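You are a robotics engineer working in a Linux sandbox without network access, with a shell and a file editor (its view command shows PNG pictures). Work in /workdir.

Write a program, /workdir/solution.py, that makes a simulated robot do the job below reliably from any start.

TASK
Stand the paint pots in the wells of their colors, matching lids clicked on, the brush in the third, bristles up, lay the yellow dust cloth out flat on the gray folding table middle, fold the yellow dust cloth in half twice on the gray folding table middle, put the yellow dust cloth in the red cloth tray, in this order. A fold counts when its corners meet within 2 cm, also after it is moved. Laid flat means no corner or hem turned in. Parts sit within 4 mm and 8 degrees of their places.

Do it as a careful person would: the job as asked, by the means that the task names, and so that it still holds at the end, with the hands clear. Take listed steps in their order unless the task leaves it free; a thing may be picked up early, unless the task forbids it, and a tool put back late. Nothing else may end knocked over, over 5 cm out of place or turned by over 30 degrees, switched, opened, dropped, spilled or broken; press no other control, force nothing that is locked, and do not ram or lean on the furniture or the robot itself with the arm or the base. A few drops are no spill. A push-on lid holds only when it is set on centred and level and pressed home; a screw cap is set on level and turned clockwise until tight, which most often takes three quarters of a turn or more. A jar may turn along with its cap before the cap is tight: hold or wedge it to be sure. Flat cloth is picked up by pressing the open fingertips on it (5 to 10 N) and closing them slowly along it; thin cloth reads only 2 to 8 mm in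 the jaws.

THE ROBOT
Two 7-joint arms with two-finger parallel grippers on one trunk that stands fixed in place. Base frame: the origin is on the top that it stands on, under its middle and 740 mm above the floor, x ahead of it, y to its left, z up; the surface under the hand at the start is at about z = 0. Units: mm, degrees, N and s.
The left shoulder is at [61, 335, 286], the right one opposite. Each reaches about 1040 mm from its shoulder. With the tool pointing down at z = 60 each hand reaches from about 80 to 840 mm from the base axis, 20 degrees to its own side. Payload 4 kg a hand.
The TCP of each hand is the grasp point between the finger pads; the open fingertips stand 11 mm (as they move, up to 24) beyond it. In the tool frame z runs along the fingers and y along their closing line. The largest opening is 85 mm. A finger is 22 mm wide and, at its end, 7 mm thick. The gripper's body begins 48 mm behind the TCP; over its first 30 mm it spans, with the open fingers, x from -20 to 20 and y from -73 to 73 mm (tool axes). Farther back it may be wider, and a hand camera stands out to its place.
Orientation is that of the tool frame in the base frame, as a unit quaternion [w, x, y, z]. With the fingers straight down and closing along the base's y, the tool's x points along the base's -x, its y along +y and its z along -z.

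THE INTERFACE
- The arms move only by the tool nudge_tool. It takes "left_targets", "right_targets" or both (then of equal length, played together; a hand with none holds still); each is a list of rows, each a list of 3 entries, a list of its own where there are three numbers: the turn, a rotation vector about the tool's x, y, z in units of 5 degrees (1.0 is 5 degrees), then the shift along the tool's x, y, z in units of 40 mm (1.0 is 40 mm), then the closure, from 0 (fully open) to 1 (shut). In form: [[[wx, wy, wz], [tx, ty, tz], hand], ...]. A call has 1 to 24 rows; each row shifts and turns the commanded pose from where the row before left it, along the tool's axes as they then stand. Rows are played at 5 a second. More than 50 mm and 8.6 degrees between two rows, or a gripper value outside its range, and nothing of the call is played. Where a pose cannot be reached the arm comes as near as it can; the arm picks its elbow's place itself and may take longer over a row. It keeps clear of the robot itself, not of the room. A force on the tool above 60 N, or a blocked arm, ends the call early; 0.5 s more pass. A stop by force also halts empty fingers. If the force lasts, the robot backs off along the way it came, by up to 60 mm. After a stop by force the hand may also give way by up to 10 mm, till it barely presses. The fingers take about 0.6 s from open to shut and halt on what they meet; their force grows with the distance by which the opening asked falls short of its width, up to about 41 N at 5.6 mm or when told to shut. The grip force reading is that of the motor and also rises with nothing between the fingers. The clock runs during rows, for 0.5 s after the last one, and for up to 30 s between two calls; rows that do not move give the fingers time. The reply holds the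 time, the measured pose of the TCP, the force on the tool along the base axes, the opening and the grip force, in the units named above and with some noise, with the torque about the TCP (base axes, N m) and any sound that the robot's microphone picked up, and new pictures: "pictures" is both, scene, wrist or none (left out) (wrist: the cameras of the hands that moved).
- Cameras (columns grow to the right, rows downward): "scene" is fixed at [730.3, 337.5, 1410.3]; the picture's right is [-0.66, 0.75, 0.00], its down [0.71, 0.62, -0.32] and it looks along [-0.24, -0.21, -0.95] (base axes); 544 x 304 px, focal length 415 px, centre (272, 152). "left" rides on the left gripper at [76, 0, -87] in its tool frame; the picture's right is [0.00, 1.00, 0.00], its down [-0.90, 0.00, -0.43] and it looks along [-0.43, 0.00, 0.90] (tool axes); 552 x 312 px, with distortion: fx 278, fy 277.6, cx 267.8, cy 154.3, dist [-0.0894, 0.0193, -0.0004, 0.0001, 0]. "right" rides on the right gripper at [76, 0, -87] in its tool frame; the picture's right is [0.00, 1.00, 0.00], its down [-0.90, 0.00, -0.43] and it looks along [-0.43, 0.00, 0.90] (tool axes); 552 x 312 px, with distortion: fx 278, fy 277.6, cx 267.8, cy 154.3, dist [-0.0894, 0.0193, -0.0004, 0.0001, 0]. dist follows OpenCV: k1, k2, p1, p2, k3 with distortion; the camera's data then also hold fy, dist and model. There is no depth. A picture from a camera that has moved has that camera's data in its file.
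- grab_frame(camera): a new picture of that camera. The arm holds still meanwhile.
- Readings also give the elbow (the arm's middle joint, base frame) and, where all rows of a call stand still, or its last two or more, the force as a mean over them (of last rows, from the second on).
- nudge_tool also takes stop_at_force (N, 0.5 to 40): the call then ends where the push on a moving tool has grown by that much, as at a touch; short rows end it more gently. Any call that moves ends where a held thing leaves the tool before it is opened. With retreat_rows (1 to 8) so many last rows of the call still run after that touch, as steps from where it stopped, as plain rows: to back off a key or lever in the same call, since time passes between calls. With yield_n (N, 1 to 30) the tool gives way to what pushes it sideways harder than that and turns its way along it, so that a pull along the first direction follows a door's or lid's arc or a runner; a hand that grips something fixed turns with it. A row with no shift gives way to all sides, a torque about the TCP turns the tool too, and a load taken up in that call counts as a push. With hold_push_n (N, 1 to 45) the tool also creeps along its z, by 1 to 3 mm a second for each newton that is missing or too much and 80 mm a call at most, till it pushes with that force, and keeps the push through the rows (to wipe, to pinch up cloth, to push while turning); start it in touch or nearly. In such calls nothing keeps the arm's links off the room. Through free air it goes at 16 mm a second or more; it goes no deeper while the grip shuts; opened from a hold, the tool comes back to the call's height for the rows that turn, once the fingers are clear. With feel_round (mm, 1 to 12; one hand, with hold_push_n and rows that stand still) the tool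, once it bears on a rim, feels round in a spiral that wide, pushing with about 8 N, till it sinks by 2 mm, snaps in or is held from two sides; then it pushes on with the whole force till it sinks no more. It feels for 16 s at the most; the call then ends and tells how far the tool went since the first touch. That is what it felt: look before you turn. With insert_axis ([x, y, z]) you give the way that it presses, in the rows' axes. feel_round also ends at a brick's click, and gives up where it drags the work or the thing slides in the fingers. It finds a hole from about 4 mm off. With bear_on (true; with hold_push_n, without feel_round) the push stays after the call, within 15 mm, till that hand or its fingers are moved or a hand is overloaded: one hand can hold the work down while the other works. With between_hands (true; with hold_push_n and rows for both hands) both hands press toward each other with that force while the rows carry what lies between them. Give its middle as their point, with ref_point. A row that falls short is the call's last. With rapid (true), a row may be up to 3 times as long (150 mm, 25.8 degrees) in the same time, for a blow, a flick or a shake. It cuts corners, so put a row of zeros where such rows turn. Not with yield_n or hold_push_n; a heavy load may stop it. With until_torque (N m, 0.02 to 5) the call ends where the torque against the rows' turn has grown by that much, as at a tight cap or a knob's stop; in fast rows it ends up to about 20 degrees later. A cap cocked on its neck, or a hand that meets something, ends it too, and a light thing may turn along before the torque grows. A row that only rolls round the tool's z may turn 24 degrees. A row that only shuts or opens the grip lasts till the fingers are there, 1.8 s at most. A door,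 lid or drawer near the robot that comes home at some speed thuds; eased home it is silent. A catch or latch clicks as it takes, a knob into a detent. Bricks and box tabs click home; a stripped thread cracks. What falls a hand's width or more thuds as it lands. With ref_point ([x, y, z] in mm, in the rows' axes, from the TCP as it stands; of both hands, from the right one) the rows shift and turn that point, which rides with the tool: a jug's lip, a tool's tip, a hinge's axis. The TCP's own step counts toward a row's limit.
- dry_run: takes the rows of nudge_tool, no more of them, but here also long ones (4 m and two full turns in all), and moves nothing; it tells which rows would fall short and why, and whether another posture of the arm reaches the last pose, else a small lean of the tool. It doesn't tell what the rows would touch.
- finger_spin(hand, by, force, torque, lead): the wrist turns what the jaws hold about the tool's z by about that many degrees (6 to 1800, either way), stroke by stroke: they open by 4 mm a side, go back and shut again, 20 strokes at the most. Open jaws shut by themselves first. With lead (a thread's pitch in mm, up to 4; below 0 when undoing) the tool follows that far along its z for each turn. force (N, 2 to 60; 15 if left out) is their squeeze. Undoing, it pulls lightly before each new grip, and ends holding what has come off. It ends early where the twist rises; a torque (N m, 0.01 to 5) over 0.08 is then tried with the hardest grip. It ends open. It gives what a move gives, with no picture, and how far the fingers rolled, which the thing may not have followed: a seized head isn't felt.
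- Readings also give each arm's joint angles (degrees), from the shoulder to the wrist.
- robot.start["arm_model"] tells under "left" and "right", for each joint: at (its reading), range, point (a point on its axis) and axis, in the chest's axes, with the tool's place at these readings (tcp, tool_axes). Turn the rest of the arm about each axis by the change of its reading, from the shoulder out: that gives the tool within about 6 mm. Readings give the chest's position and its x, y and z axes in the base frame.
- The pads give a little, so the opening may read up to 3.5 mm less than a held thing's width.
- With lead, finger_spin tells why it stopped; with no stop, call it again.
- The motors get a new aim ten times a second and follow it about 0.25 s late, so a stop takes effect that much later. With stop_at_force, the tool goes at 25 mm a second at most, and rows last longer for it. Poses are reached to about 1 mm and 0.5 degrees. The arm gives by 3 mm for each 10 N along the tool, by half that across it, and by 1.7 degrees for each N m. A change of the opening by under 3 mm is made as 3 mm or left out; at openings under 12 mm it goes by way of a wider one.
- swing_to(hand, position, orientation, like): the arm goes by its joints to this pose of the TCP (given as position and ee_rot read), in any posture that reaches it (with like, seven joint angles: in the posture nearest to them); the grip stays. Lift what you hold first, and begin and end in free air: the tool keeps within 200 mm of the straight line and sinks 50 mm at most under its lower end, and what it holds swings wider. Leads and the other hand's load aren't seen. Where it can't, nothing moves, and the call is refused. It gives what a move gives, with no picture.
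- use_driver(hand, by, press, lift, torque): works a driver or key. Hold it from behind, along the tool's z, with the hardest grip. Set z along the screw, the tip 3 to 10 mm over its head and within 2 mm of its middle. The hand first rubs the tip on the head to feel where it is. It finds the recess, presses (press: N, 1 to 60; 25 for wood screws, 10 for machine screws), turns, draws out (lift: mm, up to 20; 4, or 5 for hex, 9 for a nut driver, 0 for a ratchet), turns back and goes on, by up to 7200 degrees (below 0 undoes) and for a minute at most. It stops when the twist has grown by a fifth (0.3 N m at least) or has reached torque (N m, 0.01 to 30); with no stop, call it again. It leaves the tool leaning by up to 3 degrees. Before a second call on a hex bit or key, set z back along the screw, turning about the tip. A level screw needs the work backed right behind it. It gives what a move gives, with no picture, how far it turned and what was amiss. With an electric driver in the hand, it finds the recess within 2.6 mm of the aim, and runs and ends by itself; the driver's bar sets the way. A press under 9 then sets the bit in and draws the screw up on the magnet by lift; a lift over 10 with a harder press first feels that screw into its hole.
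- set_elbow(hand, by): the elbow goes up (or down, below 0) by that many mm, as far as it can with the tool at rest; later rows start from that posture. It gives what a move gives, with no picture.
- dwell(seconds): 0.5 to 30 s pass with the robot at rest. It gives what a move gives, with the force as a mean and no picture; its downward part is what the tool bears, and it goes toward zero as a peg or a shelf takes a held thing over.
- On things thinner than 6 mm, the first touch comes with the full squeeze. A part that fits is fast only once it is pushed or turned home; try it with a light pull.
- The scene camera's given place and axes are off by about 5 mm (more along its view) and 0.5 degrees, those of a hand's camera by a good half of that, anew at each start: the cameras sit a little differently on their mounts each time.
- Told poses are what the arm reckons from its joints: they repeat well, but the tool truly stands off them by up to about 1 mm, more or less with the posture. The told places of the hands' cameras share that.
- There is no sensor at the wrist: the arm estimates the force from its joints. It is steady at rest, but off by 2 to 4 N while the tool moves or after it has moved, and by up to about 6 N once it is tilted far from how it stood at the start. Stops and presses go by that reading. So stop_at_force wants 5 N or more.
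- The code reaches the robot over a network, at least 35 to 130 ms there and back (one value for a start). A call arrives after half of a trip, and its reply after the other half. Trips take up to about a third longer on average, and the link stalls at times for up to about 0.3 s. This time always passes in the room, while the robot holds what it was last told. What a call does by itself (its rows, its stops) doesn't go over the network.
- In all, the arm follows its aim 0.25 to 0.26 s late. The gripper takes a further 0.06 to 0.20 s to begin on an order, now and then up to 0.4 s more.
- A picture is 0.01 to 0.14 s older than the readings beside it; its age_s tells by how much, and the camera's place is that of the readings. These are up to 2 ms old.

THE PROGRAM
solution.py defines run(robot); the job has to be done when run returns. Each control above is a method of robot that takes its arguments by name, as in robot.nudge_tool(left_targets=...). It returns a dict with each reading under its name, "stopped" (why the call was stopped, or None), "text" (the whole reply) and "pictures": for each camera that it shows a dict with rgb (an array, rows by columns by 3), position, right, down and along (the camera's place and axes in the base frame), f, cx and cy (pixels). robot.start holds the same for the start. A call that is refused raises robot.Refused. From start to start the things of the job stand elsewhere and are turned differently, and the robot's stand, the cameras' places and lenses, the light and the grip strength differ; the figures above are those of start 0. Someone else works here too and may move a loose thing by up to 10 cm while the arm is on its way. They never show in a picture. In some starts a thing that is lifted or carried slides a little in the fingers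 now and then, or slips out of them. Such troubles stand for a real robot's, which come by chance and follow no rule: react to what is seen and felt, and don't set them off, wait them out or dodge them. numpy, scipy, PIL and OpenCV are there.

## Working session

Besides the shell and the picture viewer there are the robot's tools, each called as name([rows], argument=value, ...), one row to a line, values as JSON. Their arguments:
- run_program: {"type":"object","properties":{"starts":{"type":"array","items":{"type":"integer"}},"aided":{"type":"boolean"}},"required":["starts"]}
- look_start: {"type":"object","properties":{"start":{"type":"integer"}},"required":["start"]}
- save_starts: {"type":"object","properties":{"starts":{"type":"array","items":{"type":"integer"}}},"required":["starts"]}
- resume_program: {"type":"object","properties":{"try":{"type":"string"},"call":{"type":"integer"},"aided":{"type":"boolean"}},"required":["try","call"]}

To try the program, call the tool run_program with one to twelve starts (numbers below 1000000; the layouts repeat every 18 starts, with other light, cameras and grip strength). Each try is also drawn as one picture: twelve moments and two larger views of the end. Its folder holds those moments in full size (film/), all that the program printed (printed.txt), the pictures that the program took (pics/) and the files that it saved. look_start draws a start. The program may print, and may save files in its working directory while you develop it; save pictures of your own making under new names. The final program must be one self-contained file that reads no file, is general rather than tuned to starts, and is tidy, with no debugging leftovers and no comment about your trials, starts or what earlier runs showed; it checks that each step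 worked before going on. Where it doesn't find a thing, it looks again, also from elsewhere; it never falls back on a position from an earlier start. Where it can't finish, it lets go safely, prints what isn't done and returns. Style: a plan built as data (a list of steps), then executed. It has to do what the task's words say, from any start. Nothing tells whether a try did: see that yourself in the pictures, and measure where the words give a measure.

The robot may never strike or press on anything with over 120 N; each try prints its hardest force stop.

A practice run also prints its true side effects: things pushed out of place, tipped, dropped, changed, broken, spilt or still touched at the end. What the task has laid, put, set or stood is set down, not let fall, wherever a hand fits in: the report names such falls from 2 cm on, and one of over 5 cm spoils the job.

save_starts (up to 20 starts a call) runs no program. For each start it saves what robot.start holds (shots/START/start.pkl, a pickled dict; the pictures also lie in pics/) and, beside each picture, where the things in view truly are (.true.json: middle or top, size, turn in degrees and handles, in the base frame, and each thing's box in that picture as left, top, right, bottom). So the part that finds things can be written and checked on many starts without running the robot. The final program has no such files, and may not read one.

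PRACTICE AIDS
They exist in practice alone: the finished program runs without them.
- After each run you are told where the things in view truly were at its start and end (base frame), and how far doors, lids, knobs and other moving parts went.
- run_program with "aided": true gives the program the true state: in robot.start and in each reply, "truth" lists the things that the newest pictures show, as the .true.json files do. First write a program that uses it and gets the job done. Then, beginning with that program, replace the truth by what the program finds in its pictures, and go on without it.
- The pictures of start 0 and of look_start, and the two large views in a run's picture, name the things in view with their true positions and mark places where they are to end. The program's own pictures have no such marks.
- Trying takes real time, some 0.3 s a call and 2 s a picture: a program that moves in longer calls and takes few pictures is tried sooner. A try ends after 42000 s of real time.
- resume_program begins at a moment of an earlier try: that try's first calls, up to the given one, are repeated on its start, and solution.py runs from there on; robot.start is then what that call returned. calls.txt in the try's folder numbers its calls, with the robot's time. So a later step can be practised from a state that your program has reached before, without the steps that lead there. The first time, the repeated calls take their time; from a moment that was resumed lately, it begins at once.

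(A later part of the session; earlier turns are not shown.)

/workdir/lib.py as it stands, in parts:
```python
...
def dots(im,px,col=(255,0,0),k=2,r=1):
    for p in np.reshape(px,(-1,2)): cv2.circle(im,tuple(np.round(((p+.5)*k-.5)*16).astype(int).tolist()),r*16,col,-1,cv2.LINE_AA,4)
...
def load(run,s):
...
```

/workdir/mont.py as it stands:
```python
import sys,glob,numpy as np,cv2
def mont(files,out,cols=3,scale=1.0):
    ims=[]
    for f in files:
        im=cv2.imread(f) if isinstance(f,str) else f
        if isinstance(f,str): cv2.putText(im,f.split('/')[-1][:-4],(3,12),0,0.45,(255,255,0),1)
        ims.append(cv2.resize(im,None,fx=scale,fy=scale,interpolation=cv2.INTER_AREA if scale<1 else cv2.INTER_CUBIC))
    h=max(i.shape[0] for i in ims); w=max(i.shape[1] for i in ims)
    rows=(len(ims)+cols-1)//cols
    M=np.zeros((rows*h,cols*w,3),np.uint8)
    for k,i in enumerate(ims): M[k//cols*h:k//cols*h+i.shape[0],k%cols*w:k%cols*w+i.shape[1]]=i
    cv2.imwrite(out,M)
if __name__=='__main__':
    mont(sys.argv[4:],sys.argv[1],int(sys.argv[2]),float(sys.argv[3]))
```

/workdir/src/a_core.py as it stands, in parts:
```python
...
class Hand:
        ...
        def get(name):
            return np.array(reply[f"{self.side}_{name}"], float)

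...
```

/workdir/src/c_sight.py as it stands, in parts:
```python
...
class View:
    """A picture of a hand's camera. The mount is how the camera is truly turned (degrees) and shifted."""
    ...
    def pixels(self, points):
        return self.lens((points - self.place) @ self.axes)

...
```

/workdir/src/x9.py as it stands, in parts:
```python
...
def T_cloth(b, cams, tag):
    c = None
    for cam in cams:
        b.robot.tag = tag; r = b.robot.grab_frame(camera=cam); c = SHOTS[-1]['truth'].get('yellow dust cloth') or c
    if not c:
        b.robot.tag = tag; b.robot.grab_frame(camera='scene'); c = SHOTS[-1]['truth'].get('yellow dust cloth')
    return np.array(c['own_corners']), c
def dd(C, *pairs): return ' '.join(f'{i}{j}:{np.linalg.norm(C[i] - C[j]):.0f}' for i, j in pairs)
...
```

run_program(starts=[12,28,48,46,84,64,120,138,156,174,192,210], aided=true)

```text
start 12: the program ran to its end; ended at 269 s after 161 calls; force stops 0; side effects: none; picture: runs/016_start12/film.png
truly, at the start (base frame, mm): cream paint pot middle [630.0, 234.0, 25.0], turned -31.0 degrees; green paint pot middle [548.0, 400.0, 25.0], turned 113.0 degrees; stubby touch-up brush middle [502.0, 121.0, 46.0], turned -142.0 degrees; cream pot lid middle [675.0, 363.0, 7.0], turned 12.0 degrees; green pot lid middle [458.0, 334.0, 7.0], turned 153.0 degrees; yellow dust cloth middle [278.0, 47.0, 18.0], its own corners [[327.0, 94.0, 1.0], [197.0, 115.0, 1.0], [180.0, -45.0, 2.0], [403.0, -5.0, 1.0]], 34% lying open; gray folding table middle top [250.0, 100.0, 0.0], turned -180.0 degrees; red cloth tray inside top [587.0, -51.0, 4.0], turned -162.0 degrees; red cloth tray middle [587.0, -51.0, 15.0], turned -162.0 degrees; pot holder middle [650.0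, 134.0, 11.0], turned -180.0 degrees
truly, at the end (base frame, mm): cream paint pot middle [630.0, 234.0, 25.0], turned -31.0 degrees; green paint pot middle [548.0, 400.0, 25.0], turned 113.0 degrees; stubby touch-up brush middle [502.0, 121.0, 46.0], turned -142.0 degrees; cream pot lid middle [675.0, 363.0, 7.0], turned 12.0 degrees; green pot lid middle [458.0, 334.0, 7.0], turned 153.0 degrees; yellow dust cloth middle [256.0, 28.0, 21.0], its own corners [[338.0, -27.0, 1.0], [189.0, 26.0, 6.0], [260.0, 88.0, 1.0], [305.0, 37.0, 28.0]], 19% lying open; gray folding table middle top [250.0, 100.0, 0.0], turned -180.0 degrees; red cloth tray inside top [587.0, -51.0, 4.0], turned -162.0 degrees; shop rag middle [524.0, -552.0, 143.0], its own corners [[421.0, -485.0, 143.0], [427.0, -623.0, 143.0], [623.0, -615.0, 143.0], [617.0, -478.0, 145.0]], 100% lying open; hot glue gun middle [334.0, -674.0, 162.0], turned 90.0 degrees; folded orange t-shirt middle [-236.0, 88.0, 29.0], turned -179.0 degrees; folded orange t-shirt middle [-243.0, 70.0, 9.0], turned 179.0 degrees; red cloth tray middle [587.0, -51.0, 15.0], turned -162.0 degrees

start 28: the program ran to its end; ended at 104 s after 64 calls; force stops 0; side effects: none; picture: runs/016_start28/film.png
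truly, at the start (base frame, mm): cream paint pot middle [742.0, 256.0, 25.0], turned 121.0 degrees; green paint pot middle [640.0, 369.0, 25.0], turned 179.0 degrees; stubby touch-up brush middle [531.0, 38.0, 46.0], turned 158.0 degrees; cream pot lid middle [381.0, 368.0, 7.0], turned -70.0 degrees; green pot lid middle [498.0, 163.0, 7.0], turned -157.0 degrees; yellow dust cloth middle [259.0, 56.0, 22.0], its own corners [[262.0, 132.0, 1.0], [138.0, 107.0, 14.0], [199.0, -33.0, 1.0], [410.0, 22.0, 1.0]], 32% lying open; red cloth tray inside top [580.0, -134.0, 4.0], turned -176.0 degrees; red cloth tray middle [580.0, -134.0, 15.0], turned -176.0 degrees; pot holder middle [650.0, 134.0, 11.0], turned 180.0 degrees
truly, at the end (base frame, mm): cream paint pot middle [742.0, 256.0, 25.0], turned 121.0 degrees; green paint pot middle [640.0, 369.0, 25.0], turned 179.0 degrees; stubby touch-up brush middle [531.0, 38.0, 46.0], turned 158.0 degrees; cream pot lid middle [381.0, 368.0, 7.0], turned -70.0 degrees; green pot lid middle [498.0, 163.0, 7.0], turned -157.0 degrees; yellow dust cloth middle [293.0, 217.0, 13.0], its own corners [[200.0, 170.0, 3.0], [183.0, 217.0, 1.0], [305.0, 190.0, 17.0], [479.0, 234.0, 1.0]], 44% lying open; gray folding table middle top [250.0, 100.0, 0.0], turned 180.0 degrees; red cloth tray inside top [590.0, -148.0, 4.0], turned -174.0 degrees; red cloth tray middle [590.0, -148.0, 15.0], turned -174.0 degrees; hot glue gun middle [334.0, -674.0, 162.0], turned 90.0 degrees

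start 48: the program ran to its end; ended at 97 s after 65 calls; force stops 0; side effects: none; picture: runs/016_start48/film.png
truly, at the start (base frame, mm): cream paint pot middle [631.0, 234.0, 25.0], turned -31.0 degrees; green paint pot middle [548.0, 400.0, 25.0], turned 113.0 degrees; stubby touch-up brush middle [502.0, 121.0, 46.0], turned -142.0 degrees; cream pot lid middle [675.0, 363.0, 7.0], turned 12.0 degrees; green pot lid middle [458.0, 334.0, 7.0], turned 153.0 degrees; yellow dust cloth middle [278.0, 47.0, 18.0], its own corners [[327.0, 94.0, 1.0], [197.0, 115.0, 1.0], [180.0, -45.0, 2.0], [403.0, -5.0, 1.0]], 34% lying open; red cloth tray inside top [587.0, -51.0, 4.0], turned -162.0 degrees; red cloth tray middle [587.0, -51.0, 15.0], turned -162.0 degrees; pot holder middle [650.0, 134.0, 11.0], turned 180.0 degrees
truly, at the end (base frame, mm): cream paint pot middle [631.0, 234.0, 25.0], turned -31.0 degrees; green paint pot middle [548.0, 400.0, 25.0], turned 113.0 degrees; stubby touch-up brush middle [502.0, 121.0, 46.0], turned -142.0 degrees; cream pot lid middle [675.0, 363.0, 7.0], turned 12.0 degrees; green pot lid middle [458.0, 334.0, 7.0], turned 153.0 degrees; yellow dust cloth middle [393.0, 91.0, 12.0], its own corners [[434.0, 205.0, 17.0], [381.0, 136.0, 1.0], [374.0, 20.0, 1.0], [411.0, -81.0, 1.0]], 34% lying open; gray folding table middle top [250.0, 100.0, 0.0], turned 180.0 degrees; red cloth tray inside top [587.0, -51.0, 4.0], turned -162.0 degrees; shop rag middle [523.0, -552.0, 143.0], its own corners [[420.0, -485.0, 143.0], [426.0, -623.0, 143.0], [623.0, -615.0, 143.0], [617.0, -478.0, 145.0]], 100% lying open; hot glue gun middle [334.0, -674.0, 162.0], turned 90.0 degrees; red cloth tray middle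 [587.0, -51.0, 15.0], turned -162.0 degrees

start 46: the program ran to its end; ended at 245 s after 103 calls; force stops 0; side effects: touch cloth is still touched; picture: runs/016_start46/film.png
truly, at the start (base frame, mm): cream paint pot middle [742.0, 256.0, 25.0], turned 121.0 degrees; green paint pot middle [640.0, 369.0, 25.0], turned 179.0 degrees; stubby touch-up brush middle [531.0, 38.0, 46.0], turned 158.0 degrees; cream pot lid middle [381.0, 368.0, 7.0], turned -70.0 degrees; green pot lid middle [498.0, 163.0, 7.0], turned -157.0 degrees; yellow dust cloth middle [259.0, 56.0, 22.0], its own corners [[262.0, 132.0, 1.0], [138.0, 107.0, 14.0], [199.0, -33.0, 1.0], [410.0, 22.0, 1.0]], 32% lying open; red cloth tray inside top [580.0, -134.0, 4.0], turned -176.0 degrees; red cloth tray middle [580.0, -134.0, 15.0], turned -176.0 degrees; pot holder middle [650.0, 134.0, 11.0], turned 180.0 degrees
truly, at the end (base frame, mm): cream paint pot middle [742.0, 256.0, 25.0], turned 121.0 degrees; green paint pot middle [640.0, 369.0, 25.0], turned 179.0 degrees; stubby touch-up brush middle [531.0, 38.0, 46.0], turned 158.0 degrees; cream pot lid middle [381.0, 368.0, 7.0], turned -70.0 degrees; green pot lid middle [498.0, 163.0, 7.0], turned -157.0 degrees; yellow dust cloth middle [308.0, 81.0, 16.0], its own corners [[258.0, 135.0, 1.0], [203.0, -6.0, 1.0], [225.0, 178.0, 25.0], [372.0, 40.0, 23.0]], 33% lying open; gray folding table middle top [250.0, 100.0, 0.0], turned 180.0 degrees; red cloth tray inside top [587.0, -144.0, 4.0], turned -174.0 degrees; pot holder middle [650.0, 134.0, 11.0], turned 180.0 degrees; red cloth tray middle [587.0, -144.0, 15.0], turned -174.0 degrees
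CRASH

start 84: the program ran to its end; ended at 261 s after 156 calls; force stops 0; side effects: none; picture: runs/016_start84/film.png
truly, at the start (base frame, mm): cream paint pot middle [631.0, 234.0, 25.0], turned -31.0 degrees; green paint pot middle [548.0, 400.0, 25.0], turned 113.0 degrees; stubby touch-up brush middle [502.0, 121.0, 46.0], turned -142.0 degrees; cream pot lid middle [675.0, 363.0, 7.0], turned 12.0 degrees; green pot lid middle [458.0, 334.0, 7.0], turned 153.0 degrees; yellow dust cloth middle [278.0, 47.0, 18.0], its own corners [[327.0, 94.0, 1.0], [197.0, 115.0, 1.0], [180.0, -45.0, 2.0], [403.0, -5.0, 1.0]], 34% lying open; gray folding table middle top [250.0, 100.0, 0.0], turned 180.0 degrees; red cloth tray inside top [587.0, -51.0, 4.0], turned -162.0 degrees; red cloth tray middle [587.0, -51.0, 15.0], turned -162.0 degrees; pot holder middle [650.0, 134.0, 11.0], turned 180.0 degrees
truly, at the end (base frame, mm): cream paint pot middle [631.0, 234.0, 25.0], turned -31.0 degrees; green paint pot middle [548.0, 400.0, 25.0], turned 113.0 degrees; cream pot lid middle [675.0, 363.0, 7.0], turned 12.0 degrees; green pot lid middle [458.0, 334.0, 7.0], turned 153.0 degrees; yellow dust cloth middle [318.0, 119.0, 13.0], its own corners [[350.0, 54.0, 1.0], [183.0, 121.0, 1.0], [246.0, 40.0, 1.0], [408.0, 135.0, 1.0]], 36% lying open; gray folding table middle top [250.0, 100.0, 0.0], turned 180.0 degrees; red cloth tray inside top [587.0, -51.0, 4.0], turned -162.0 degrees; red cloth tray middle [587.0, -51.0, 15.0], turned -162.0 degrees; pot holder middle [650.0, 134.0, 11.0], turned 180.0 degrees
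truly, parts that move: glue gun trigger slides from 0 (shut) to 12 (open) mm: -0 at the start, -0 to -0 on the way, -0 at the end
CRASH

start 64: the program ran to its end; ended at 100 s after 70 calls; force stops 0; side effects: none; picture: runs/016_start64/film.png
truly, at the start (base frame, mm): cream paint pot middle [742.0, 256.0, 25.0], turned 121.0 degrees; green paint pot middle [640.0, 369.0, 25.0], turned 179.0 degrees; stubby touch-up brush middle [531.0, 38.0, 46.0], turned 158.0 degrees; cream pot lid middle [381.0, 368.0, 7.0], turned -70.0 degrees; green pot lid middle [498.0, 163.0, 7.0], turned -157.0 degrees; yellow dust cloth middle [259.0, 56.0, 22.0], its own corners [[262.0, 132.0, 1.0], [138.0, 107.0, 14.0], [199.0, -33.0, 1.0], [410.0, 22.0, 1.0]], 32% lying open; gray folding table middle top [250.0, 100.0, 0.0], turned 180.0 degrees; red cloth tray inside top [580.0, -134.0, 4.0], turned -176.0 degrees; red cloth tray middle [580.0, -134.0, 15.0], turned -176.0 degrees; pot holder middle [650.0, 134.0, 11.0], turned 180.0 degrees
truly, at the end (base frame, mm): cream paint pot middle [742.0, 256.0, 25.0], turned 121.0 degrees; green paint pot middle [640.0, 369.0, 25.0], turned 179.0 degrees; stubby touch-up brush middle [531.0, 38.0, 46.0], turned 158.0 degrees; cream pot lid middle [381.0, 368.0, 7.0], turned -70.0 degrees; green pot lid middle [499.0, 163.0, 7.0], turned -158.0 degrees; yellow dust cloth middle [292.0, 183.0, 12.0], its own corners [[171.0, 177.0, 11.0], [217.0, 205.0, 1.0], [287.0, 155.0, 6.0], [484.0, 209.0, 1.0]], 43% lying open; gray folding table middle top [250.0, 100.0, 0.0], turned 180.0 degrees; red cloth tray inside top [602.0, -142.0, 4.0], turned -179.0 degrees; hot glue gun middle [334.0, -674.0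, 162.0], turned 90.0 degrees; red cloth tray middle [602.0, -142.0, 15.0], turned -179.0 degrees

start 120: the program ran to its end; ended at 244 s after 153 calls; force stops 0; side effects: none; picture: runs/016_start120/film.png
truly, at the start (base frame, mm): cream paint pot middle [631.0, 234.0, 25.0], turned -31.0 degrees; green paint pot middle [548.0, 400.0, 25.0], turned 113.0 degrees; stubby touch-up brush middle [502.0, 121.0, 46.0], turned -142.0 degrees; cream pot lid middle [675.0, 363.0, 7.0], turned 12.0 degrees; green pot lid middle [458.0, 334.0, 7.0], turned 153.0 degrees; yellow dust cloth middle [278.0, 47.0, 18.0], its own corners [[327.0, 94.0, 1.0], [197.0, 115.0, 1.0], [180.0, -45.0, 2.0], [403.0, -5.0, 1.0]], 34% lying open; red cloth tray inside top [587.0, -51.0, 4.0], turned -162.0 degrees; red cloth tray middle [587.0, -51.0, 15.0], turned -162.0 degrees; pot holder middle [650.0, 134.0, 11.0], turned 180.0 degrees
truly, at the end (base frame, mm): cream paint pot middle [631.0, 234.0, 25.0], turned -31.0 degrees; green paint pot middle [548.0, 400.0, 25.0], turned 113.0 degrees; stubby touch-up brush middle [502.0, 121.0, 46.0], turned -142.0 degrees; cream pot lid middle [675.0, 363.0, 7.0], turned 12.0 degrees; green pot lid middle [458.0, 334.0, 7.0], turned 153.0 degrees; yellow dust cloth middle [329.0, 115.0, 7.0], its own corners [[286.0, 189.0, 1.0], [237.0, 162.0, 3.0], [234.0, 162.0, 1.0], [280.0, 137.0, 1.0]], 26% lying open; gray folding table middle top [250.0, 100.0, 0.0], turned 180.0 degrees; red cloth tray inside top [587.0, -51.0, 4.0], turned -162.0 degrees; red cloth tray middle [587.0, -51.0, 15.0], turned -162.0 degrees; hot glue gun middle [334.0, -674.0, 162.0], turned 90.0 degrees; pot holder middle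 [650.0, 134.0, 11.0], turned 180.0 degrees

start 138: the program ran to its end; ended at 275 s after 171 calls; force stops 0; side effects: none; picture: runs/016_start138/film.png
truly, at the start (base frame, mm): cream paint pot middle [631.0, 234.0, 25.0], turned -31.0 degrees; green paint pot middle [548.0, 400.0, 25.0], turned 113.0 degrees; stubby touch-up brush middle [502.0, 121.0, 46.0], turned -142.0 degrees; cream pot lid middle [675.0, 363.0, 7.0], turned 12.0 degrees; green pot lid middle [458.0, 334.0, 7.0], turned 153.0 degrees; yellow dust cloth middle [278.0, 47.0, 18.0], its own corners [[327.0, 94.0, 1.0], [197.0, 115.0, 1.0], [180.0, -45.0, 2.0], [403.0, -5.0, 1.0]], 34% lying open; gray folding table middle top [250.0, 100.0, 0.0], turned 180.0 degrees; red cloth tray inside top [587.0, -51.0, 4.0], turned -162.0 degrees; red cloth tray middle [587.0, -51.0, 15.0], turned -162.0 degrees; pot holder middle [650.0, 134.0, 11.0], turned 180.0 degrees
truly, at the end (base frame, mm): cream paint pot middle [631.0, 234.0, 25.0], turned -31.0 degrees; green paint pot middle [548.0, 400.0, 25.0], turned 113.0 degrees; stubby touch-up brush middle [502.0, 121.0, 46.0], turned -142.0 degrees; cream pot lid middle [675.0, 363.0, 7.0], turned 12.0 degrees; green pot lid middle [458.0, 334.0, 7.0], turned 153.0 degrees; yellow dust cloth middle [234.0, -4.0, 19.0], its own corners [[334.0, -39.0, 1.0], [169.0, -32.0, 19.0], [247.0, 41.0, 1.0], [311.0, 4.0, 1.0]], 26% lying open; gray folding table middle top [250.0, 100.0, 0.0], turned 180.0 degrees; red cloth tray inside top [587.0, -51.0, 4.0], turned -162.0 degrees; shop rag middle [523.0, -552.0, 143.0], its own corners [[420.0, -485.0, 143.0], [426.0, -623.0, 143.0], [623.0, -615.0, 143.0], [617.0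, -478.0, 145.0]], 100% lying open; hot glue gun middle [334.0, -674.0, 162.0], turned 90.0 degrees; red cloth tray middle [587.0, -51.0, 15.0], turned -162.0 degrees
truly, parts that move: glue gun trigger slides from 0 (shut) to 12 (open) mm: -0 at the start, -0 to -0 on the way, -0 at the end

start 156: the program ran to its end; ended at 285 s after 164 calls; force stops 0; side effects: none; picture: runs/016_start156/film.png
truly, at the start (base frame, mm): cream paint pot middle [631.0, 234.0, 25.0], turned -31.0 degrees; green paint pot middle [548.0, 400.0, 25.0], turned 113.0 degrees; stubby touch-up brush middle [502.0, 121.0, 46.0], turned -142.0 degrees; cream pot lid middle [675.0, 363.0, 7.0], turned 12.0 degrees; green pot lid middle [458.0, 334.0, 7.0], turned 153.0 degrees; yellow dust cloth middle [278.0, 47.0, 18.0], its own corners [[327.0, 94.0, 1.0], [197.0, 115.0, 1.0], [180.0, -45.0, 2.0], [403.0, -5.0, 1.0]], 34% lying open; red cloth tray inside top [587.0, -51.0, 4.0], turned -162.0 degrees; red cloth tray middle [587.0, -51.0, 15.0], turned -162.0 degrees; pot holder middle [650.0, 134.0, 11.0], turned 180.0 degrees
truly, at the end (base frame, mm): cream paint pot middle [631.0, 234.0, 25.0], turned -31.0 degrees; green paint pot middle [548.0, 400.0, 25.0], turned 113.0 degrees; cream pot lid middle [675.0, 363.0, 7.0], turned 12.0 degrees; green pot lid middle [458.0, 334.0, 7.0], turned 153.0 degrees; yellow dust cloth middle [206.0, 4.0, 20.0], its own corners [[235.0, -23.0, 1.0], [187.0, 12.0, 1.0], [224.0, -6.0, 1.0], [268.0, -52.0, 3.0]], 22% lying open; gray folding table middle top [250.0, 100.0, 0.0], turned 180.0 degrees; red cloth tray inside top [587.0, -51.0, 4.0], turned -162.0 degrees; shop rag middle [523.0, -552.0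, 143.0], its own corners [[420.0, -485.0, 143.0], [426.0, -623.0, 143.0], [623.0, -615.0, 143.0], [617.0, -478.0, 145.0]], 100% lying open; glue gun trigger middle [317.0, -644.0, 162.0], slid to -0.0 (shut 0.0, open 12.0); hot glue gun middle [334.0, -674.0, 162.0], turned 90.0 degrees; red cloth tray middle [587.0, -51.0, 15.0], turned -162.0 degrees
truly, parts that move: glue gun trigger slides from 0 (shut) to 12 (open) mm: -0 at the start, -0 to -0 on the way, -0 at the end

start 174: the program ran to its end; ended at 97 s after 65 calls; force stops 0; side effects: none; picture: runs/016_start174/film.png
truly, at the start (base frame, mm): cream paint pot middle [630.0, 234.0, 25.0], turned -31.0 degrees; green paint pot middle [548.0, 400.0, 25.0], turned 113.0 degrees; stubby touch-up brush middle [502.0, 121.0, 46.0], turned -142.0 degrees; cream pot lid middle [675.0, 363.0, 7.0], turned 12.0 degrees; green pot lid middle [458.0, 334.0, 7.0], turned 153.0 degrees; yellow dust cloth middle [278.0, 47.0, 18.0], its own corners [[327.0, 94.0, 1.0], [197.0, 115.0, 1.0], [180.0, -45.0, 2.0], [403.0, -5.0, 1.0]], 34% lying open; gray folding table middle top [250.0, 100.0, 0.0], turned -180.0 degrees; red cloth tray inside top [587.0, -51.0, 4.0], turned -162.0 degrees; red cloth tray middle [587.0, -51.0, 15.0], turned -162.0 degrees; pot holder middle [650.0, 134.0, 11.0], turned -180.0 degrees
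truly, at the end (base frame, mm): cream paint pot middle [630.0, 234.0, 25.0], turned -31.0 degrees; green paint pot middle [548.0, 400.0, 25.0], turned 113.0 degrees; stubby touch-up brush middle [502.0, 121.0, 46.0], turned -142.0 degrees; cream pot lid middle [675.0, 363.0, 7.0], turned 12.0 degrees; green pot lid middle [458.0, 334.0, 7.0], turned 153.0 degrees; yellow dust cloth middle [376.0, 86.0, 9.0], its own corners [[512.0, 195.0, 1.0], [254.0, 248.0, 1.0], [369.0, 18.0, 2.0], [413.0, -116.0, 2.0]], 58% lying open; gray folding table middle top [250.0, 100.0, 0.0], turned -180.0 degrees; red cloth tray inside top [587.0, -51.0, 4.0], turned -162.0 degrees; hot glue gun middle [334.0, -674.0, 162.0], turned 90.0 degrees; red cloth tray middle [587.0, -51.0, 15.0], turned -162.0 degrees

start 192: the program ran to its end; ended at 247 s after 147 calls; force stops 0; side effects: none; picture: runs/016_start192/film.png
truly, at the start (base frame, mm): cream paint pot middle [631.0, 234.0, 25.0], turned -31.0 degrees; green paint pot middle [548.0, 400.0, 25.0], turned 113.0 degrees; stubby touch-up brush middle [502.0, 121.0, 46.0], turned -142.0 degrees; cream pot lid middle [675.0, 363.0, 7.0], turned 12.0 degrees; green pot lid middle [458.0, 334.0, 7.0], turned 153.0 degrees; yellow dust cloth middle [278.0, 47.0, 18.0], its own corners [[327.0, 94.0, 1.0], [197.0, 115.0, 1.0], [180.0, -45.0, 2.0], [403.0, -5.0, 1.0]], 34% lying open; red cloth tray inside top [587.0, -51.0, 4.0], turned -162.0 degrees; red cloth tray middle [587.0, -51.0, 15.0], turned -162.0 degrees; pot holder middle [650.0, 134.0, 11.0], turned 180.0 degrees
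truly, at the end (base frame, mm): cream paint pot middle [631.0, 234.0, 25.0], turned -31.0 degrees; green paint pot middle [548.0, 400.0, 25.0], turned 113.0 degrees; cream pot lid middle [675.0, 363.0, 7.0], turned 12.0 degrees; green pot lid middle [458.0, 334.0, 7.0], turned 153.0 degrees; yellow dust cloth middle [304.0, 104.0, 4.0], its own corners [[242.0, 174.0, 1.0], [237.0, 183.0, 5.0], [234.0, 183.0, 2.0], [238.0, 167.0, 6.0]], 26% lying open; gray folding table middle top [250.0, 100.0, 0.0], turned 180.0 degrees; red cloth tray inside top [587.0, -51.0, 4.0], turned -162.0 degrees; shop rag middle [523.0, -552.0, 143.0], its own corners [[420.0, -485.0, 143.0], [426.0, -623.0, 143.0], [623.0, -615.0, 143.0], [617.0, -478.0, 145.0]], 100% lying open; glue gun trigger middle [317.0, -644.0, 162.0], slid to -0.0 (shut 0.0, open 12.0); red cloth tray middle [587.0, -51.0, 15.0], turned -162.0 degrees; hot glue gun middle [334.0, -674.0, 162.0], turned 90.0 degrees; tape measure middle [30.0, -580.0, 173.0], turned -60.0 degrees; pot holder middle [650.0, 134.0, 11.0], turned 180.0 degrees
truly, parts that move: glue gun trigger slides from 0 (shut) to 12 (open) mm: -0 at the start, -0 to -0 on the way, -0 at the end

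start 210: the program ran to its end; ended at 310 s after 177 calls; force stops 0; side effects: none; picture: runs/016_start210/film.png
truly, at the start (base frame, mm): cream paint pot middle [630.0, 234.0, 25.0], turned -31.0 degrees; green paint pot middle [548.0, 400.0, 25.0], turned 113.0 degrees; stubby touch-up brush middle [502.0, 121.0, 46.0], turned -142.0 degrees; cream pot lid middle [675.0, 363.0, 7.0], turned 12.0 degrees; green pot lid middle [458.0, 334.0, 7.0], turned 153.0 degrees; yellow dust cloth middle [278.0, 47.0, 18.0], its own corners [[327.0, 94.0, 1.0], [197.0, 115.0, 1.0], [180.0, -45.0, 2.0], [403.0, -5.0, 1.0]], 34% lying open; gray folding table middle top [250.0, 100.0, 0.0], turned -180.0 degrees; red cloth tray inside top [587.0, -51.0, 4.0], turned -162.0 degrees; red cloth tray middle [587.0, -51.0, 15.0], turned -162.0 degrees; pot holder middle [650.0, 134.0, 11.0], turned -180.0 degrees
truly, at the end (base frame, mm): cream paint pot middle [630.0, 234.0, 25.0], turned -31.0 degrees; green paint pot middle [548.0, 400.0, 25.0], turned 113.0 degrees; stubby touch-up brush middle [502.0, 121.0, 46.0], turned -142.0 degrees; cream pot lid middle [675.0, 363.0, 7.0], turned 12.0 degrees; green pot lid middle [458.0, 334.0, 7.0], turned 153.0 degrees; yellow dust cloth middle [269.0, 67.0, 15.0], its own corners [[337.0, 103.0, 1.0], [166.0, 106.0, 8.0], [194.0, 172.0, 1.0], [295.0, 47.0, 21.0]], 30% lying open; gray folding table middle top [250.0, 100.0, 0.0], turned -180.0 degrees; red cloth tray inside top [587.0, -51.0, 4.0], turned -162.0 degrees; shop rag middle [524.0, -552.0, 143.0], its own corners [[421.0, -485.0, 143.0], [427.0, -623.0, 143.0], [623.0, -615.0, 143.0], [617.0, -478.0, 145.0]], 100% lying open; hot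 glue gun middle [334.0, -674.0, 162.0], turned 90.0 degrees; red cloth tray middle [587.0, -51.0, 15.0], turned -162.0 degrees
```

```bash
cd /workdir && for s in 12 28 48 46 84 64 120 138 156 174 192 210; do echo "== $s"; grep ^RES runs/016_start$s/log.txt | grep -v 'RES corner [23]' | cut -c5-200 | head -9; done
```

```text
== 12
variant 0 corner 36 22 press 4
cornergrip [2.7, 0.0] z [14.  3.]
cornergrip [2.7, 0.0] z [11.  2.]
stretch speed 8 from 194 to 271 planned 240 [[-0.1, -0.6, -0.5], [-0.3, 0.9, -0.1]] [0.0, 0.0] 
unpinched 03:131 12:179 23:242 01:130 z [1. 1. 2. 1.] top 59.0 0.38
up 03:132 12:179 23:243 01:130 z [1. 1. 2. 1.] top 59.0 0.38
patted 03:132 12:179 23:243 01:130 z [1. 1. 2. 1.] top 59.0 0.38
flaws [-135.1 -108.5 -127.9  -46.9] 75.48670034865359
grip1 [2.4, 2.7]
== 28
variant 1 corner 40 26 press 4
cornergrip [2.8, 1.7] z [12. 13.]
stretch speed 12 from 189 to 267 planned 234 [[2.0, -0.7, -0.1], [-1.1, -0.2, 0.7]] [2.8, 0.3] 
unpinched 03:283 12:126 23:177 01:50 z [ 3.  1. 17.  1.] top 44.0 0.43
up 03:279 12:126 23:173 01:50 z [ 3.  1. 17.  1.] top 44.0 0.43
patted 03:286 12:126 23:180 01:50 z [ 3.  1. 17.  1.] top 43.0 0.44
flaws [-105.9 -113.2   35.4 -116.4] 30.055773016251205
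no plan for fold 1
== 48
variant 2 corner 44 31 press 4
cornergrip [2.4, 2.0] z [16. 12.]
stretch speed 18 from 179 to 239 planned 227 [[-2.4, 0.5, -1.5], [2.4, -1.1, 1.2]] [2.4, 0.0] stopped in row 9 (left hand): the held thing left the tool; 
unpinched 03:290 12:116 23:110 01:89 z [17.  1.  1.  1.] top 33.0 0.34
up 03:287 12:116 23:108 01:88 z [17.  1.  1.  1.] top 33.0 0.34
patted 03:287 12:116 23:108 01:88 z [17.  1.  1.  1.] top 33.0 0.34
flaws [  35.4 -218.4  -71.   -96.6] 39.2824709385235
no plan for fold 1
== 46
variant 3 corner 30 21 press 4
cornergrip [2.4, 0.7] z [13.  2.]
cornergrip [2.4, 0.0] z [14.  1.]
stretch speed 8 from 198 to 272 planned 241 [[-1.1, -1.9, 0.5], [-0.5, 3.1, -0.6]] [0.0, 0.0] 
unpinched 03:192 12:170 23:248 01:123 z [ 1. 10.  1.  1.] top 69.0 0.37
up 03:192 12:170 23:248 01:123 z [ 1. 10.  1.  1.] top 69.0 0.37
patted 03:192 12:170 23:248 01:123 z [ 1. 10.  1.  1.] top 69.0 0.37
flaws [-124.7  -90.8 -120.9  -99.9] 53.110602822568445
grip1 [1.7, 2.9]
== 84
variant 4 corner 36 22 press 9
cornergrip [2.4, 0.0] z [13.  3.]
cornergrip [2.8, 0.0] z [13.  2.]
stretch speed 12 from 195 to 270 planned 240 [[-0.1, -0.1, -0.1], [0.8, 1.1, -0.5]] [0.0, 0.0] 
unpinched 03:128 12:178 23:239 01:131 z [1. 1. 2. 1.] top 58.0 0.37
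up 03:129 12:178 23:240 01:131 z [1. 1. 2. 1.] top 58.0 0.37
patted 03:129 12:178 23:240 01:131 z [1. 1. 2. 1.] top 58.0 0.37
flaws [-133.8 -113.8 -132.2  -43.4] 74.28655857724314
grip1 [2.4, 2.0]
== 64
variant 5 corner 40 26 press 9
cornergrip [2.3, 1.6] z [13. 15.]
stretch speed 18 from 190 to 265 planned 234 [[1.6, -0.3, 1.5], [-0.4, -1.6, -1.3]] [2.3, 0.4] 
unpinched 03:316 12:88 23:204 01:57 z [9. 1. 7. 0.] top 41.0 0.42
up 03:314 12:88 23:200 01:56 z [8. 1. 6. 8.] top 40.0 0.42
patted 03:315 12:86 23:204 01:55 z [11.  1.  6.  1.] top 39.0 0.43
flaws [-127.  -119.4   31.4  -79.6] 41.962221768512826
no plan for fold 1
== 120
variant 6 corner 44 31 press 9
cornergrip [2.9, 0.0] z [14.  2.]
cornergrip [3.5, 2.4] z [13.  6.]
stretch speed 8 from 183 to 191 planned 227 [[-2.5, 0.1, -1.0], [2.5, -3.3, 0.1]] [2.9, 2.4] stopped in row 7 (left hand): the force on the tool changed 
unpinched 03:325 12:306 23:269 01:270 z [1. 1. 1. 1.] top 22.0 0.96
up 03:325 12:318 23:262 01:270 z [1. 1. 1. 1.] top 15.0 0.97
patted 03:326 12:318 23:265 01:270 z [1. 1. 1. 1.] top 15.0 0.97
flaws [-11.9  -3.5   2.3   4.6] 11.624401614204373
grip1 [2.9, 2.4]
== 138
variant 7 corner 30 21 press 9
cornergrip [2.8, 0.0] z [13.  2.]
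cornergrip [2.4, 0.0] z [13.  2.]
stretch speed 12 from 197 to 272 planned 241 [[-0.1, 0.3, -0.7], [-0.4, -0.5, -0.5]] [0.0, 0.0] 
unpinched 03:131 12:178 23:245 01:132 z [1. 1. 2. 1.] top 58.0 0.37
up 03:131 12:178 23:245 01:132 z [1. 1. 2. 1.] top 58.0 0.37
patted 03:131 12:178 23:245 01:132 z [1. 1. 2. 1.] top 58.0 0.37
flaws [-149.9 -111.1 -116.2  -39.7] 72.25012605946996
grip1 [2.4, 2.4]
== 156
variant 8 corner 36 22 press 0
cornergrip [2.4, 0.0] z [15.  3.]
cornergrip [2.4, 0.0] z [13.  2.]
stretch speed 18 from 196 to 271 planned 240 [[0.4, -0.5, 0.3], [-0.9, 1.9, 0.3]] [0.0, 0.0] 
unpinched 03:134 12:176 23:245 01:131 z [1. 1. 2. 1.] top 58.0 0.37
up 03:134 12:176 23:245 01:131 z [1. 1. 2. 1.] top 58.0 0.37
patted 03:134 12:176 23:245 01:131 z [1. 1. 2. 1.] top 58.0 0.37
flaws [-134.9 -115.3 -122.2  -42.2] 74.27511739854396
grip1 [2.4, 2.4]
== 174
variant 9 corner 40 26 press 0
cornergrip [2.8, 0.9] z [15.  2.]
stretch speed 8 from 190 to 265 planned 234 [[-1.1, -3.3, -0.4], [2.1, 0.5, 0.7]] [2.8, 0.9] 
unpinched 03:324 12:257 23:138 01:263 z [1. 1. 2. 1.] top 36.0 0.57
up 03:324 12:257 23:138 01:263 z [1. 1. 2. 1.] top 35.0 0.58
patted 03:326 12:257 23:141 01:263 z [1. 1. 2. 2.] top 35.0 0.58
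flaws [  91.8 -256.5   -4.1    6. ] 47.3684459546816
no plan for fold 1
== 192
variant 10 corner 44 31 press 0
cornergrip [2.4, 2.4] z [13. 18.]
stretch speed 12 from 183 to 214 planned 227 [[-0.4, 1.6, -1.0], [3.2, -0.6, -0.1]] [2.4, 2.4] stopped in row 9 (right hand): the force on the tool changed
unpinched 03:310 12:322 23:256 01:272 z [1. 1. 2. 1.] top 19.0 0.98
up 03:321 12:322 23:253 01:272 z [1. 1. 1. 1.] top 13.0 0.98
patted 03:321 12:322 23:254 01:272 z [1. 1. 1. 1.] top 13.0 0.98
flaws [-5.1  6.4 -1.6 -2.2] 18.415820744208673
grip1 [2.8, 2.8]
fold1 skew 0 course -90 low (3, 2) low-top (ahead,left) [[5.0, -10.0], [10.0, -4.0]] z [16.  2.  1.  7.] top 18.0
== 210
variant 11 corner 30 21 press 0
cornergrip [2.9, 0.0] z [13.  2.]
cornergrip [2.4, 0.0] z [13.  2.]
stretch speed 18 from 197 to 272 planned 241 [[-0.5, -0.2, -0.3], [0.1, 0.3, -0.7]] [0.0, 0.0] 
unpinched 03:131 12:182 23:244 01:132 z [1. 1. 1. 1.] top 58.0 0.38
up 03:131 12:182 23:244 01:132 z [1. 1. 1. 1.] top 58.0 0.38
patted 03:131 12:182 23:244 01:132 z [1. 1. 1. 1.] top 58.0 0.38
flaws [ -95.3  -78.8 -174.5  -64. ] 71.20670746874684
grip1 [3.1, 2.9]
```

```bash
cd /workdir && sed -n 14,75p runs/016_start12/log.txt | cut -c1-190; cat > t_shots.py <<'EOF'
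"""t_shots.py RUN cols scale start:n,n ... -> raw shots with the true corners"""
import sys
from lib import *
run,cols,k=sys.argv[1],int(sys.argv[2]),float(sys.argv[3]); ims=[]
for a in sys.argv[4:]:
    s,ns=a.split(':'); S=load(run,s)
    for n in ns.split(','):
        for sh in ([S[int(n)]] if n.isdigit() else [x for x in S if x['tag'].startswith(n.replace('_',' '))]):
            im=cv2.resize(np.ascontiguousarray(sh['pic']['rgb'][...,::-1]),None,fx=k,fy=k,interpolation=cv2.INTER_CUBIC if k>1 else cv2.INTER_AREA); c=sh['truth'].get('yellow dust cloth')
            if c and sh['camera']!='scene':
                v=View(sh['pic'],85,sh['mount'] if sh['camera']=='left' else np.zeros(6),np.ones(3))
                for i,p in enumerate(v.pixels(np.array(c['own_corners']))):
                    if np.isfinite(p).all() and abs(p).max()<2000: dots(im,p,(255,0,0),k,2); cv2.putText(im,str(i),tuple((p*k+4).astype(int).tolist()),0,.4,(255,0,0))
            cv2.putText(im,f"{s}:{sh['n']} {sh['camera'][0]} {sh['tag'][:22]} {sh['opening'].get(sh['camera'],'')}",(3,12),0,.45,(0,0,255),1); ims.append(im)
mont(ims,'v/a.png',cols)
EOF
python3 t_shots.py 016 3 0.9 12:heap,corner_l,again 192:corner_l 28:heap,corner_l
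```

```text
[14.3] travel<look<survey rows 7 real 7  
     l 511.0 31.8 318.9 -19.9 23.9 -8.8 85.3 | err 0.3 1.1 0.1 0.1 | F -0.8 1.0 -1.9 | q 39 15 2 92 9 49 -22
[15.9] look<survey<experiment rows 1 real 4  
     l 510.3 31.0 319.0 -19.9 23.9 -8.8 85.3 | err -0.4 0.3 0.2 0.1 | F -1.0 1.3 -2.0 | q 39 15 2 92 9 49 -22
SHOT 2 look<survey<experiment CLOTH [[327, 94, 1], [197, 115, 1], [180, -45, 2], [403, -5, 1]] open 0.34 top 61.0
[19.2] travel<look<calibrate rows 12 real 9  
     l 653.5 151.1 142.6 -100.3 -3.3 -19.8 85.3 | err -0.5 1.1 0.3 -0.3 | F 0.9 0.4 0.3 | q -4 53 -25 61 0 68 89
[20.3] ELBOW from [ -4.  53. -25.  61.  -0.  68.  89.]
     l 653.8 149.7 142.5 -100.0 -3.3 -19.7 85.3 | err -0.2 -0.3 0.2 -0.0 | F 0.9 0.7 -0.3 | q -1 52 -19 61 -5 68 92
[21.1] look<calibrate<survey rows 1 real 2  
     l 653.8 150.1 142.4 -100.0 -3.3 -19.6 85.3 | err -0.2 0.1 0.1 -0.0 | F 1.1 0.8 -0.2 | q -2 52 -19 61 -5 68 92
SHOT 3 look<calibrate<survey CLOTH [[327, 94, 1], [197, 115, 1], [180, -45, 2], [403, -5, 1]] open 0.34 top 61.0
[24.4] travel<look<calibrate rows 13 real 8  
     l 619.6 139.7 130.3 -9.9 24.7 -4.3 85.3 | err -0.7 0.9 1.3 0.1 | F -0.7 0.6 -2.2 | q 33 35 17 101 -15 21 2
[25.2] look<calibrate<survey rows 1 real 2  
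     l 619.6 139.4 129.8 -10.0 24.5 -4.3 85.3 | err 0.0 -0.3 -0.5 -0.1 | F -0.7 0.7 -1.9 | q 33 35 17 101 -15 22 2
SHOT 4 look<calibrate<survey CLOTH [[327, 94, 1], [197, 115, 1], [180, -45, 2], [403, -5, 1]] open 0.34 top 61.0
[28.6] travel<look<calibrate rows 13 real 9  
     l 647.9 116.8 141.4 80.2 3.8 19.8 85.3 | err 0.0 0.1 -0.9 0.2 | F 0.3 -1.2 -1.2 | q 46 61 50 52 -22 81 -93
[30.6] ELBOW from [ 46.  61.  50.  52. -22.  81. -93.]
     l 648.3 116.4 141.5 80.0 3.7 19.8 85.3 | err 0.4 -0.3 -0.8 0.0 | F 0.2 -0.7 -0.2 | q 35 56 15 50 7 80 -108
[31.4] look<calibrate<survey rows 1 real 3  
     l 648.2 116.4 141.3 80.0 3.7 19.8 85.3 | err 0.3 -0.3 -1.0 0.0 | F 0.2 -0.8 -0.1 | q 35 56 15 50 7 80 -108
SHOT 5 look<calibrate<survey CLOTH [[327, 94, 1], [197, 115, 1], [180, -45, 2], [403, -5, 1]] open 0.34 top 61.0
[34.3] travel<look<calibrate rows 10 real 7  
     l 674.7 138.5 155.9 9.8 5.0 0.8 85.3 | err 0.0 -1.0 -0.8 -0.2 | F 0.6 0.7 -1.0 | q 14 50 -10 58 11 68 -34
[35.0] look<calibrate<survey rows 1 real 2  
     l 674.8 138.7 155.7 9.9 4.9 0.9 85.3 | err 0.1 -0.8 -1.0 -0.1 | F 0.6 0.7 -1.0 | q 14 50 -10 58 11 68 -34
SHOT 6 look<calibrate<survey CLOTH [[327, 94, 1], [197, 115, 1], [180, -45, 2], [403, -5, 1]] open 0.34 top 61.0
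RES variant 0 corner 36 22 press 4
[39.3] travel<look<see rows 12 real 9  
     l 190.3 72.4 287.8 -0.2 25.9 0.1 85.3 | err -0.6 2.4 -1.0 -0.2 | F -1.0 0.9 -1.0 | q 57 -3 -32 119 27 66 -100
[40.2] ELBOW from [  57.   -3.  -32.  119.   27.   66. -100.]
     l 190.9 71.2 287.5 -0.2 25.5 0.2 85.3 | err 0.6 -1.2 -0.3 0.0 | F -0.8 1.0 -1.0 | q 57 -3 -32 119 27 66 -100
[41.0] look<see<see rows 1 real 2  
     l 190.9 71.2 287.5 -0.2 25.5 0.2 85.3 | err 0.6 -1.2 -0.3 0.0 | F -0.7 1.0 -1.0 | q 57 -3 -32 119 27 66 -100
SHOT 7 heap CLOTH [[327, 94, 1], [197, 115, 1], [180, -45, 2], [403, -5, 1]] open 0.34 top 61.0
RES corner 3 seen-true along 2.2 across -0.3
RES corner 2 seen-true along 0.1 across 0.6
[47.9] travel<touch_down<experiment rows 17 real 16  
     l 381.7 -13.2 153.2 -72.8 -0.5 -0.1 35.1 | err -0.3 -1.7 -1.6 -0.0 | F -0.1 0.6 -1.4 | q 27 35 -30 94 19 57 9
     r 201.6 -42.1 154.6 -82.1 -0.2 -0.2 36.5 | err -0.2 -0.2 -0.2 -0.2 | F -1.0 0.8 0.3 | q 65 15 2 122 -1 44 -145
[49.0] ELBOW from [ 27.  35. -30.  94.  19.  57.   9.]
     l 381.7 -13.4 153.4 -72.8 -0.5 -0.1 35.1 | err 0.0 -0.2 0.2 0.0 | F 0.0 0.5 -1.3 | q 30 34 -25 94 16 56 12
[50.6] play_out<touch_down<experiment rows 5 real 7  
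     l 381.8 -12.2 25.8 -72.8 0.1 0.1 35.1 | err -0.2 -0.7 0.0 -0.0 | F 0.0 -0.3 -1.2 | q 35 45 -19 101 22 38 7
     r 201.8 -42.2 25.3 -81.9 -0.2 -0.1 36.5 | err 0.0 -0.3 -0.5 0.0 | F -0.1 0.2 0.2 | q 64 34 1 130 -3 17 -143
[52.0] touch_down<experiment<run rows 4 real 10 {'hold_push_n': 8} 
     l 382.5 -12.4 24.1 -72.9 0.1 0.1 35.6 | err 0.5 -0.9 -1.7 -0.2 | F -1.7 1.7 9.5 | q 35 46 -19 101 22 37 7
     r 202.0 -41.8 24.3 -81.9 0.0 -0.0 36.5 | err 0.2 0.1 -1.5 0.0 | F -0.9 -1.0 7.7 | q 64 34 1 130 -3 16 -143
[59.0] shut<experiment<run rows 7 real 61 {'hold_push_n': 8} 
     l 382.8 -12.7 25.3 -72.8 0.0 -0.3 2.7 | err 0.3 -0.3 3.1 0.2 | F -1.8 -1.3 7.4 | q 34 45 -19 101 22 37 7
     r 202.5 -41.3 25.8 -82.0 0.2 0.0 1.6 | err 0.5 0.5 2.8 -0.1 | F 0.7 -0.5 5.7 | q 65 34 2 130 -3 16 -142
[60.5] play_out<experiment<run rows 2 real 11  
     l 382.0 -12.3 46.0 -72.8 -0.1 -0.1 2.7 | err -0.8 0.4 -2.1 -0.0 | F -0.2 -0.1 -1.1 | q 34 43 -20 100 21 40 8
     r 201.6 -42.5 47.2 -81.9 -0.1 -0.2 0.0 | err -0.9 -1.2 -1.9 0.1 | F 0.2 -0.1 -0.4 | q 65 30 2 129 -3 21 -142
SHOT 8 corner lifted CLOTH [[326, 95, 1], [198, 115, 1], [181, -51, 3], [387, -8, 14]] open 0.35 top 58.0
SHOT 9 corner lifted CLOTH [[326, 95, 1], [198, 115, 1], [181, -51, 3], [387, -8, 14]] open 0.35 top 58.0
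RES cornergrip [2.7, 0.0] z [14.  3.]
[61.7] experiment<run<<module> rows 2 real 6  
     l 382.3 -12.5 25.4 -72.8 -0.0 -0.3 2.7 | err 0.3 -0.2 1.4 0.0 | F -0.7 -0.2 5.9 | q 34 45 -19 101 22 37 7
     r 201.8 -41.9 26.1 -82.0 -0.1 -0.2 0.0 | err 0.2 0.6 0.9 -0.1 | F -1.0 -0.1 1.5 | q 65 34 2 130 -4 17 -142
```

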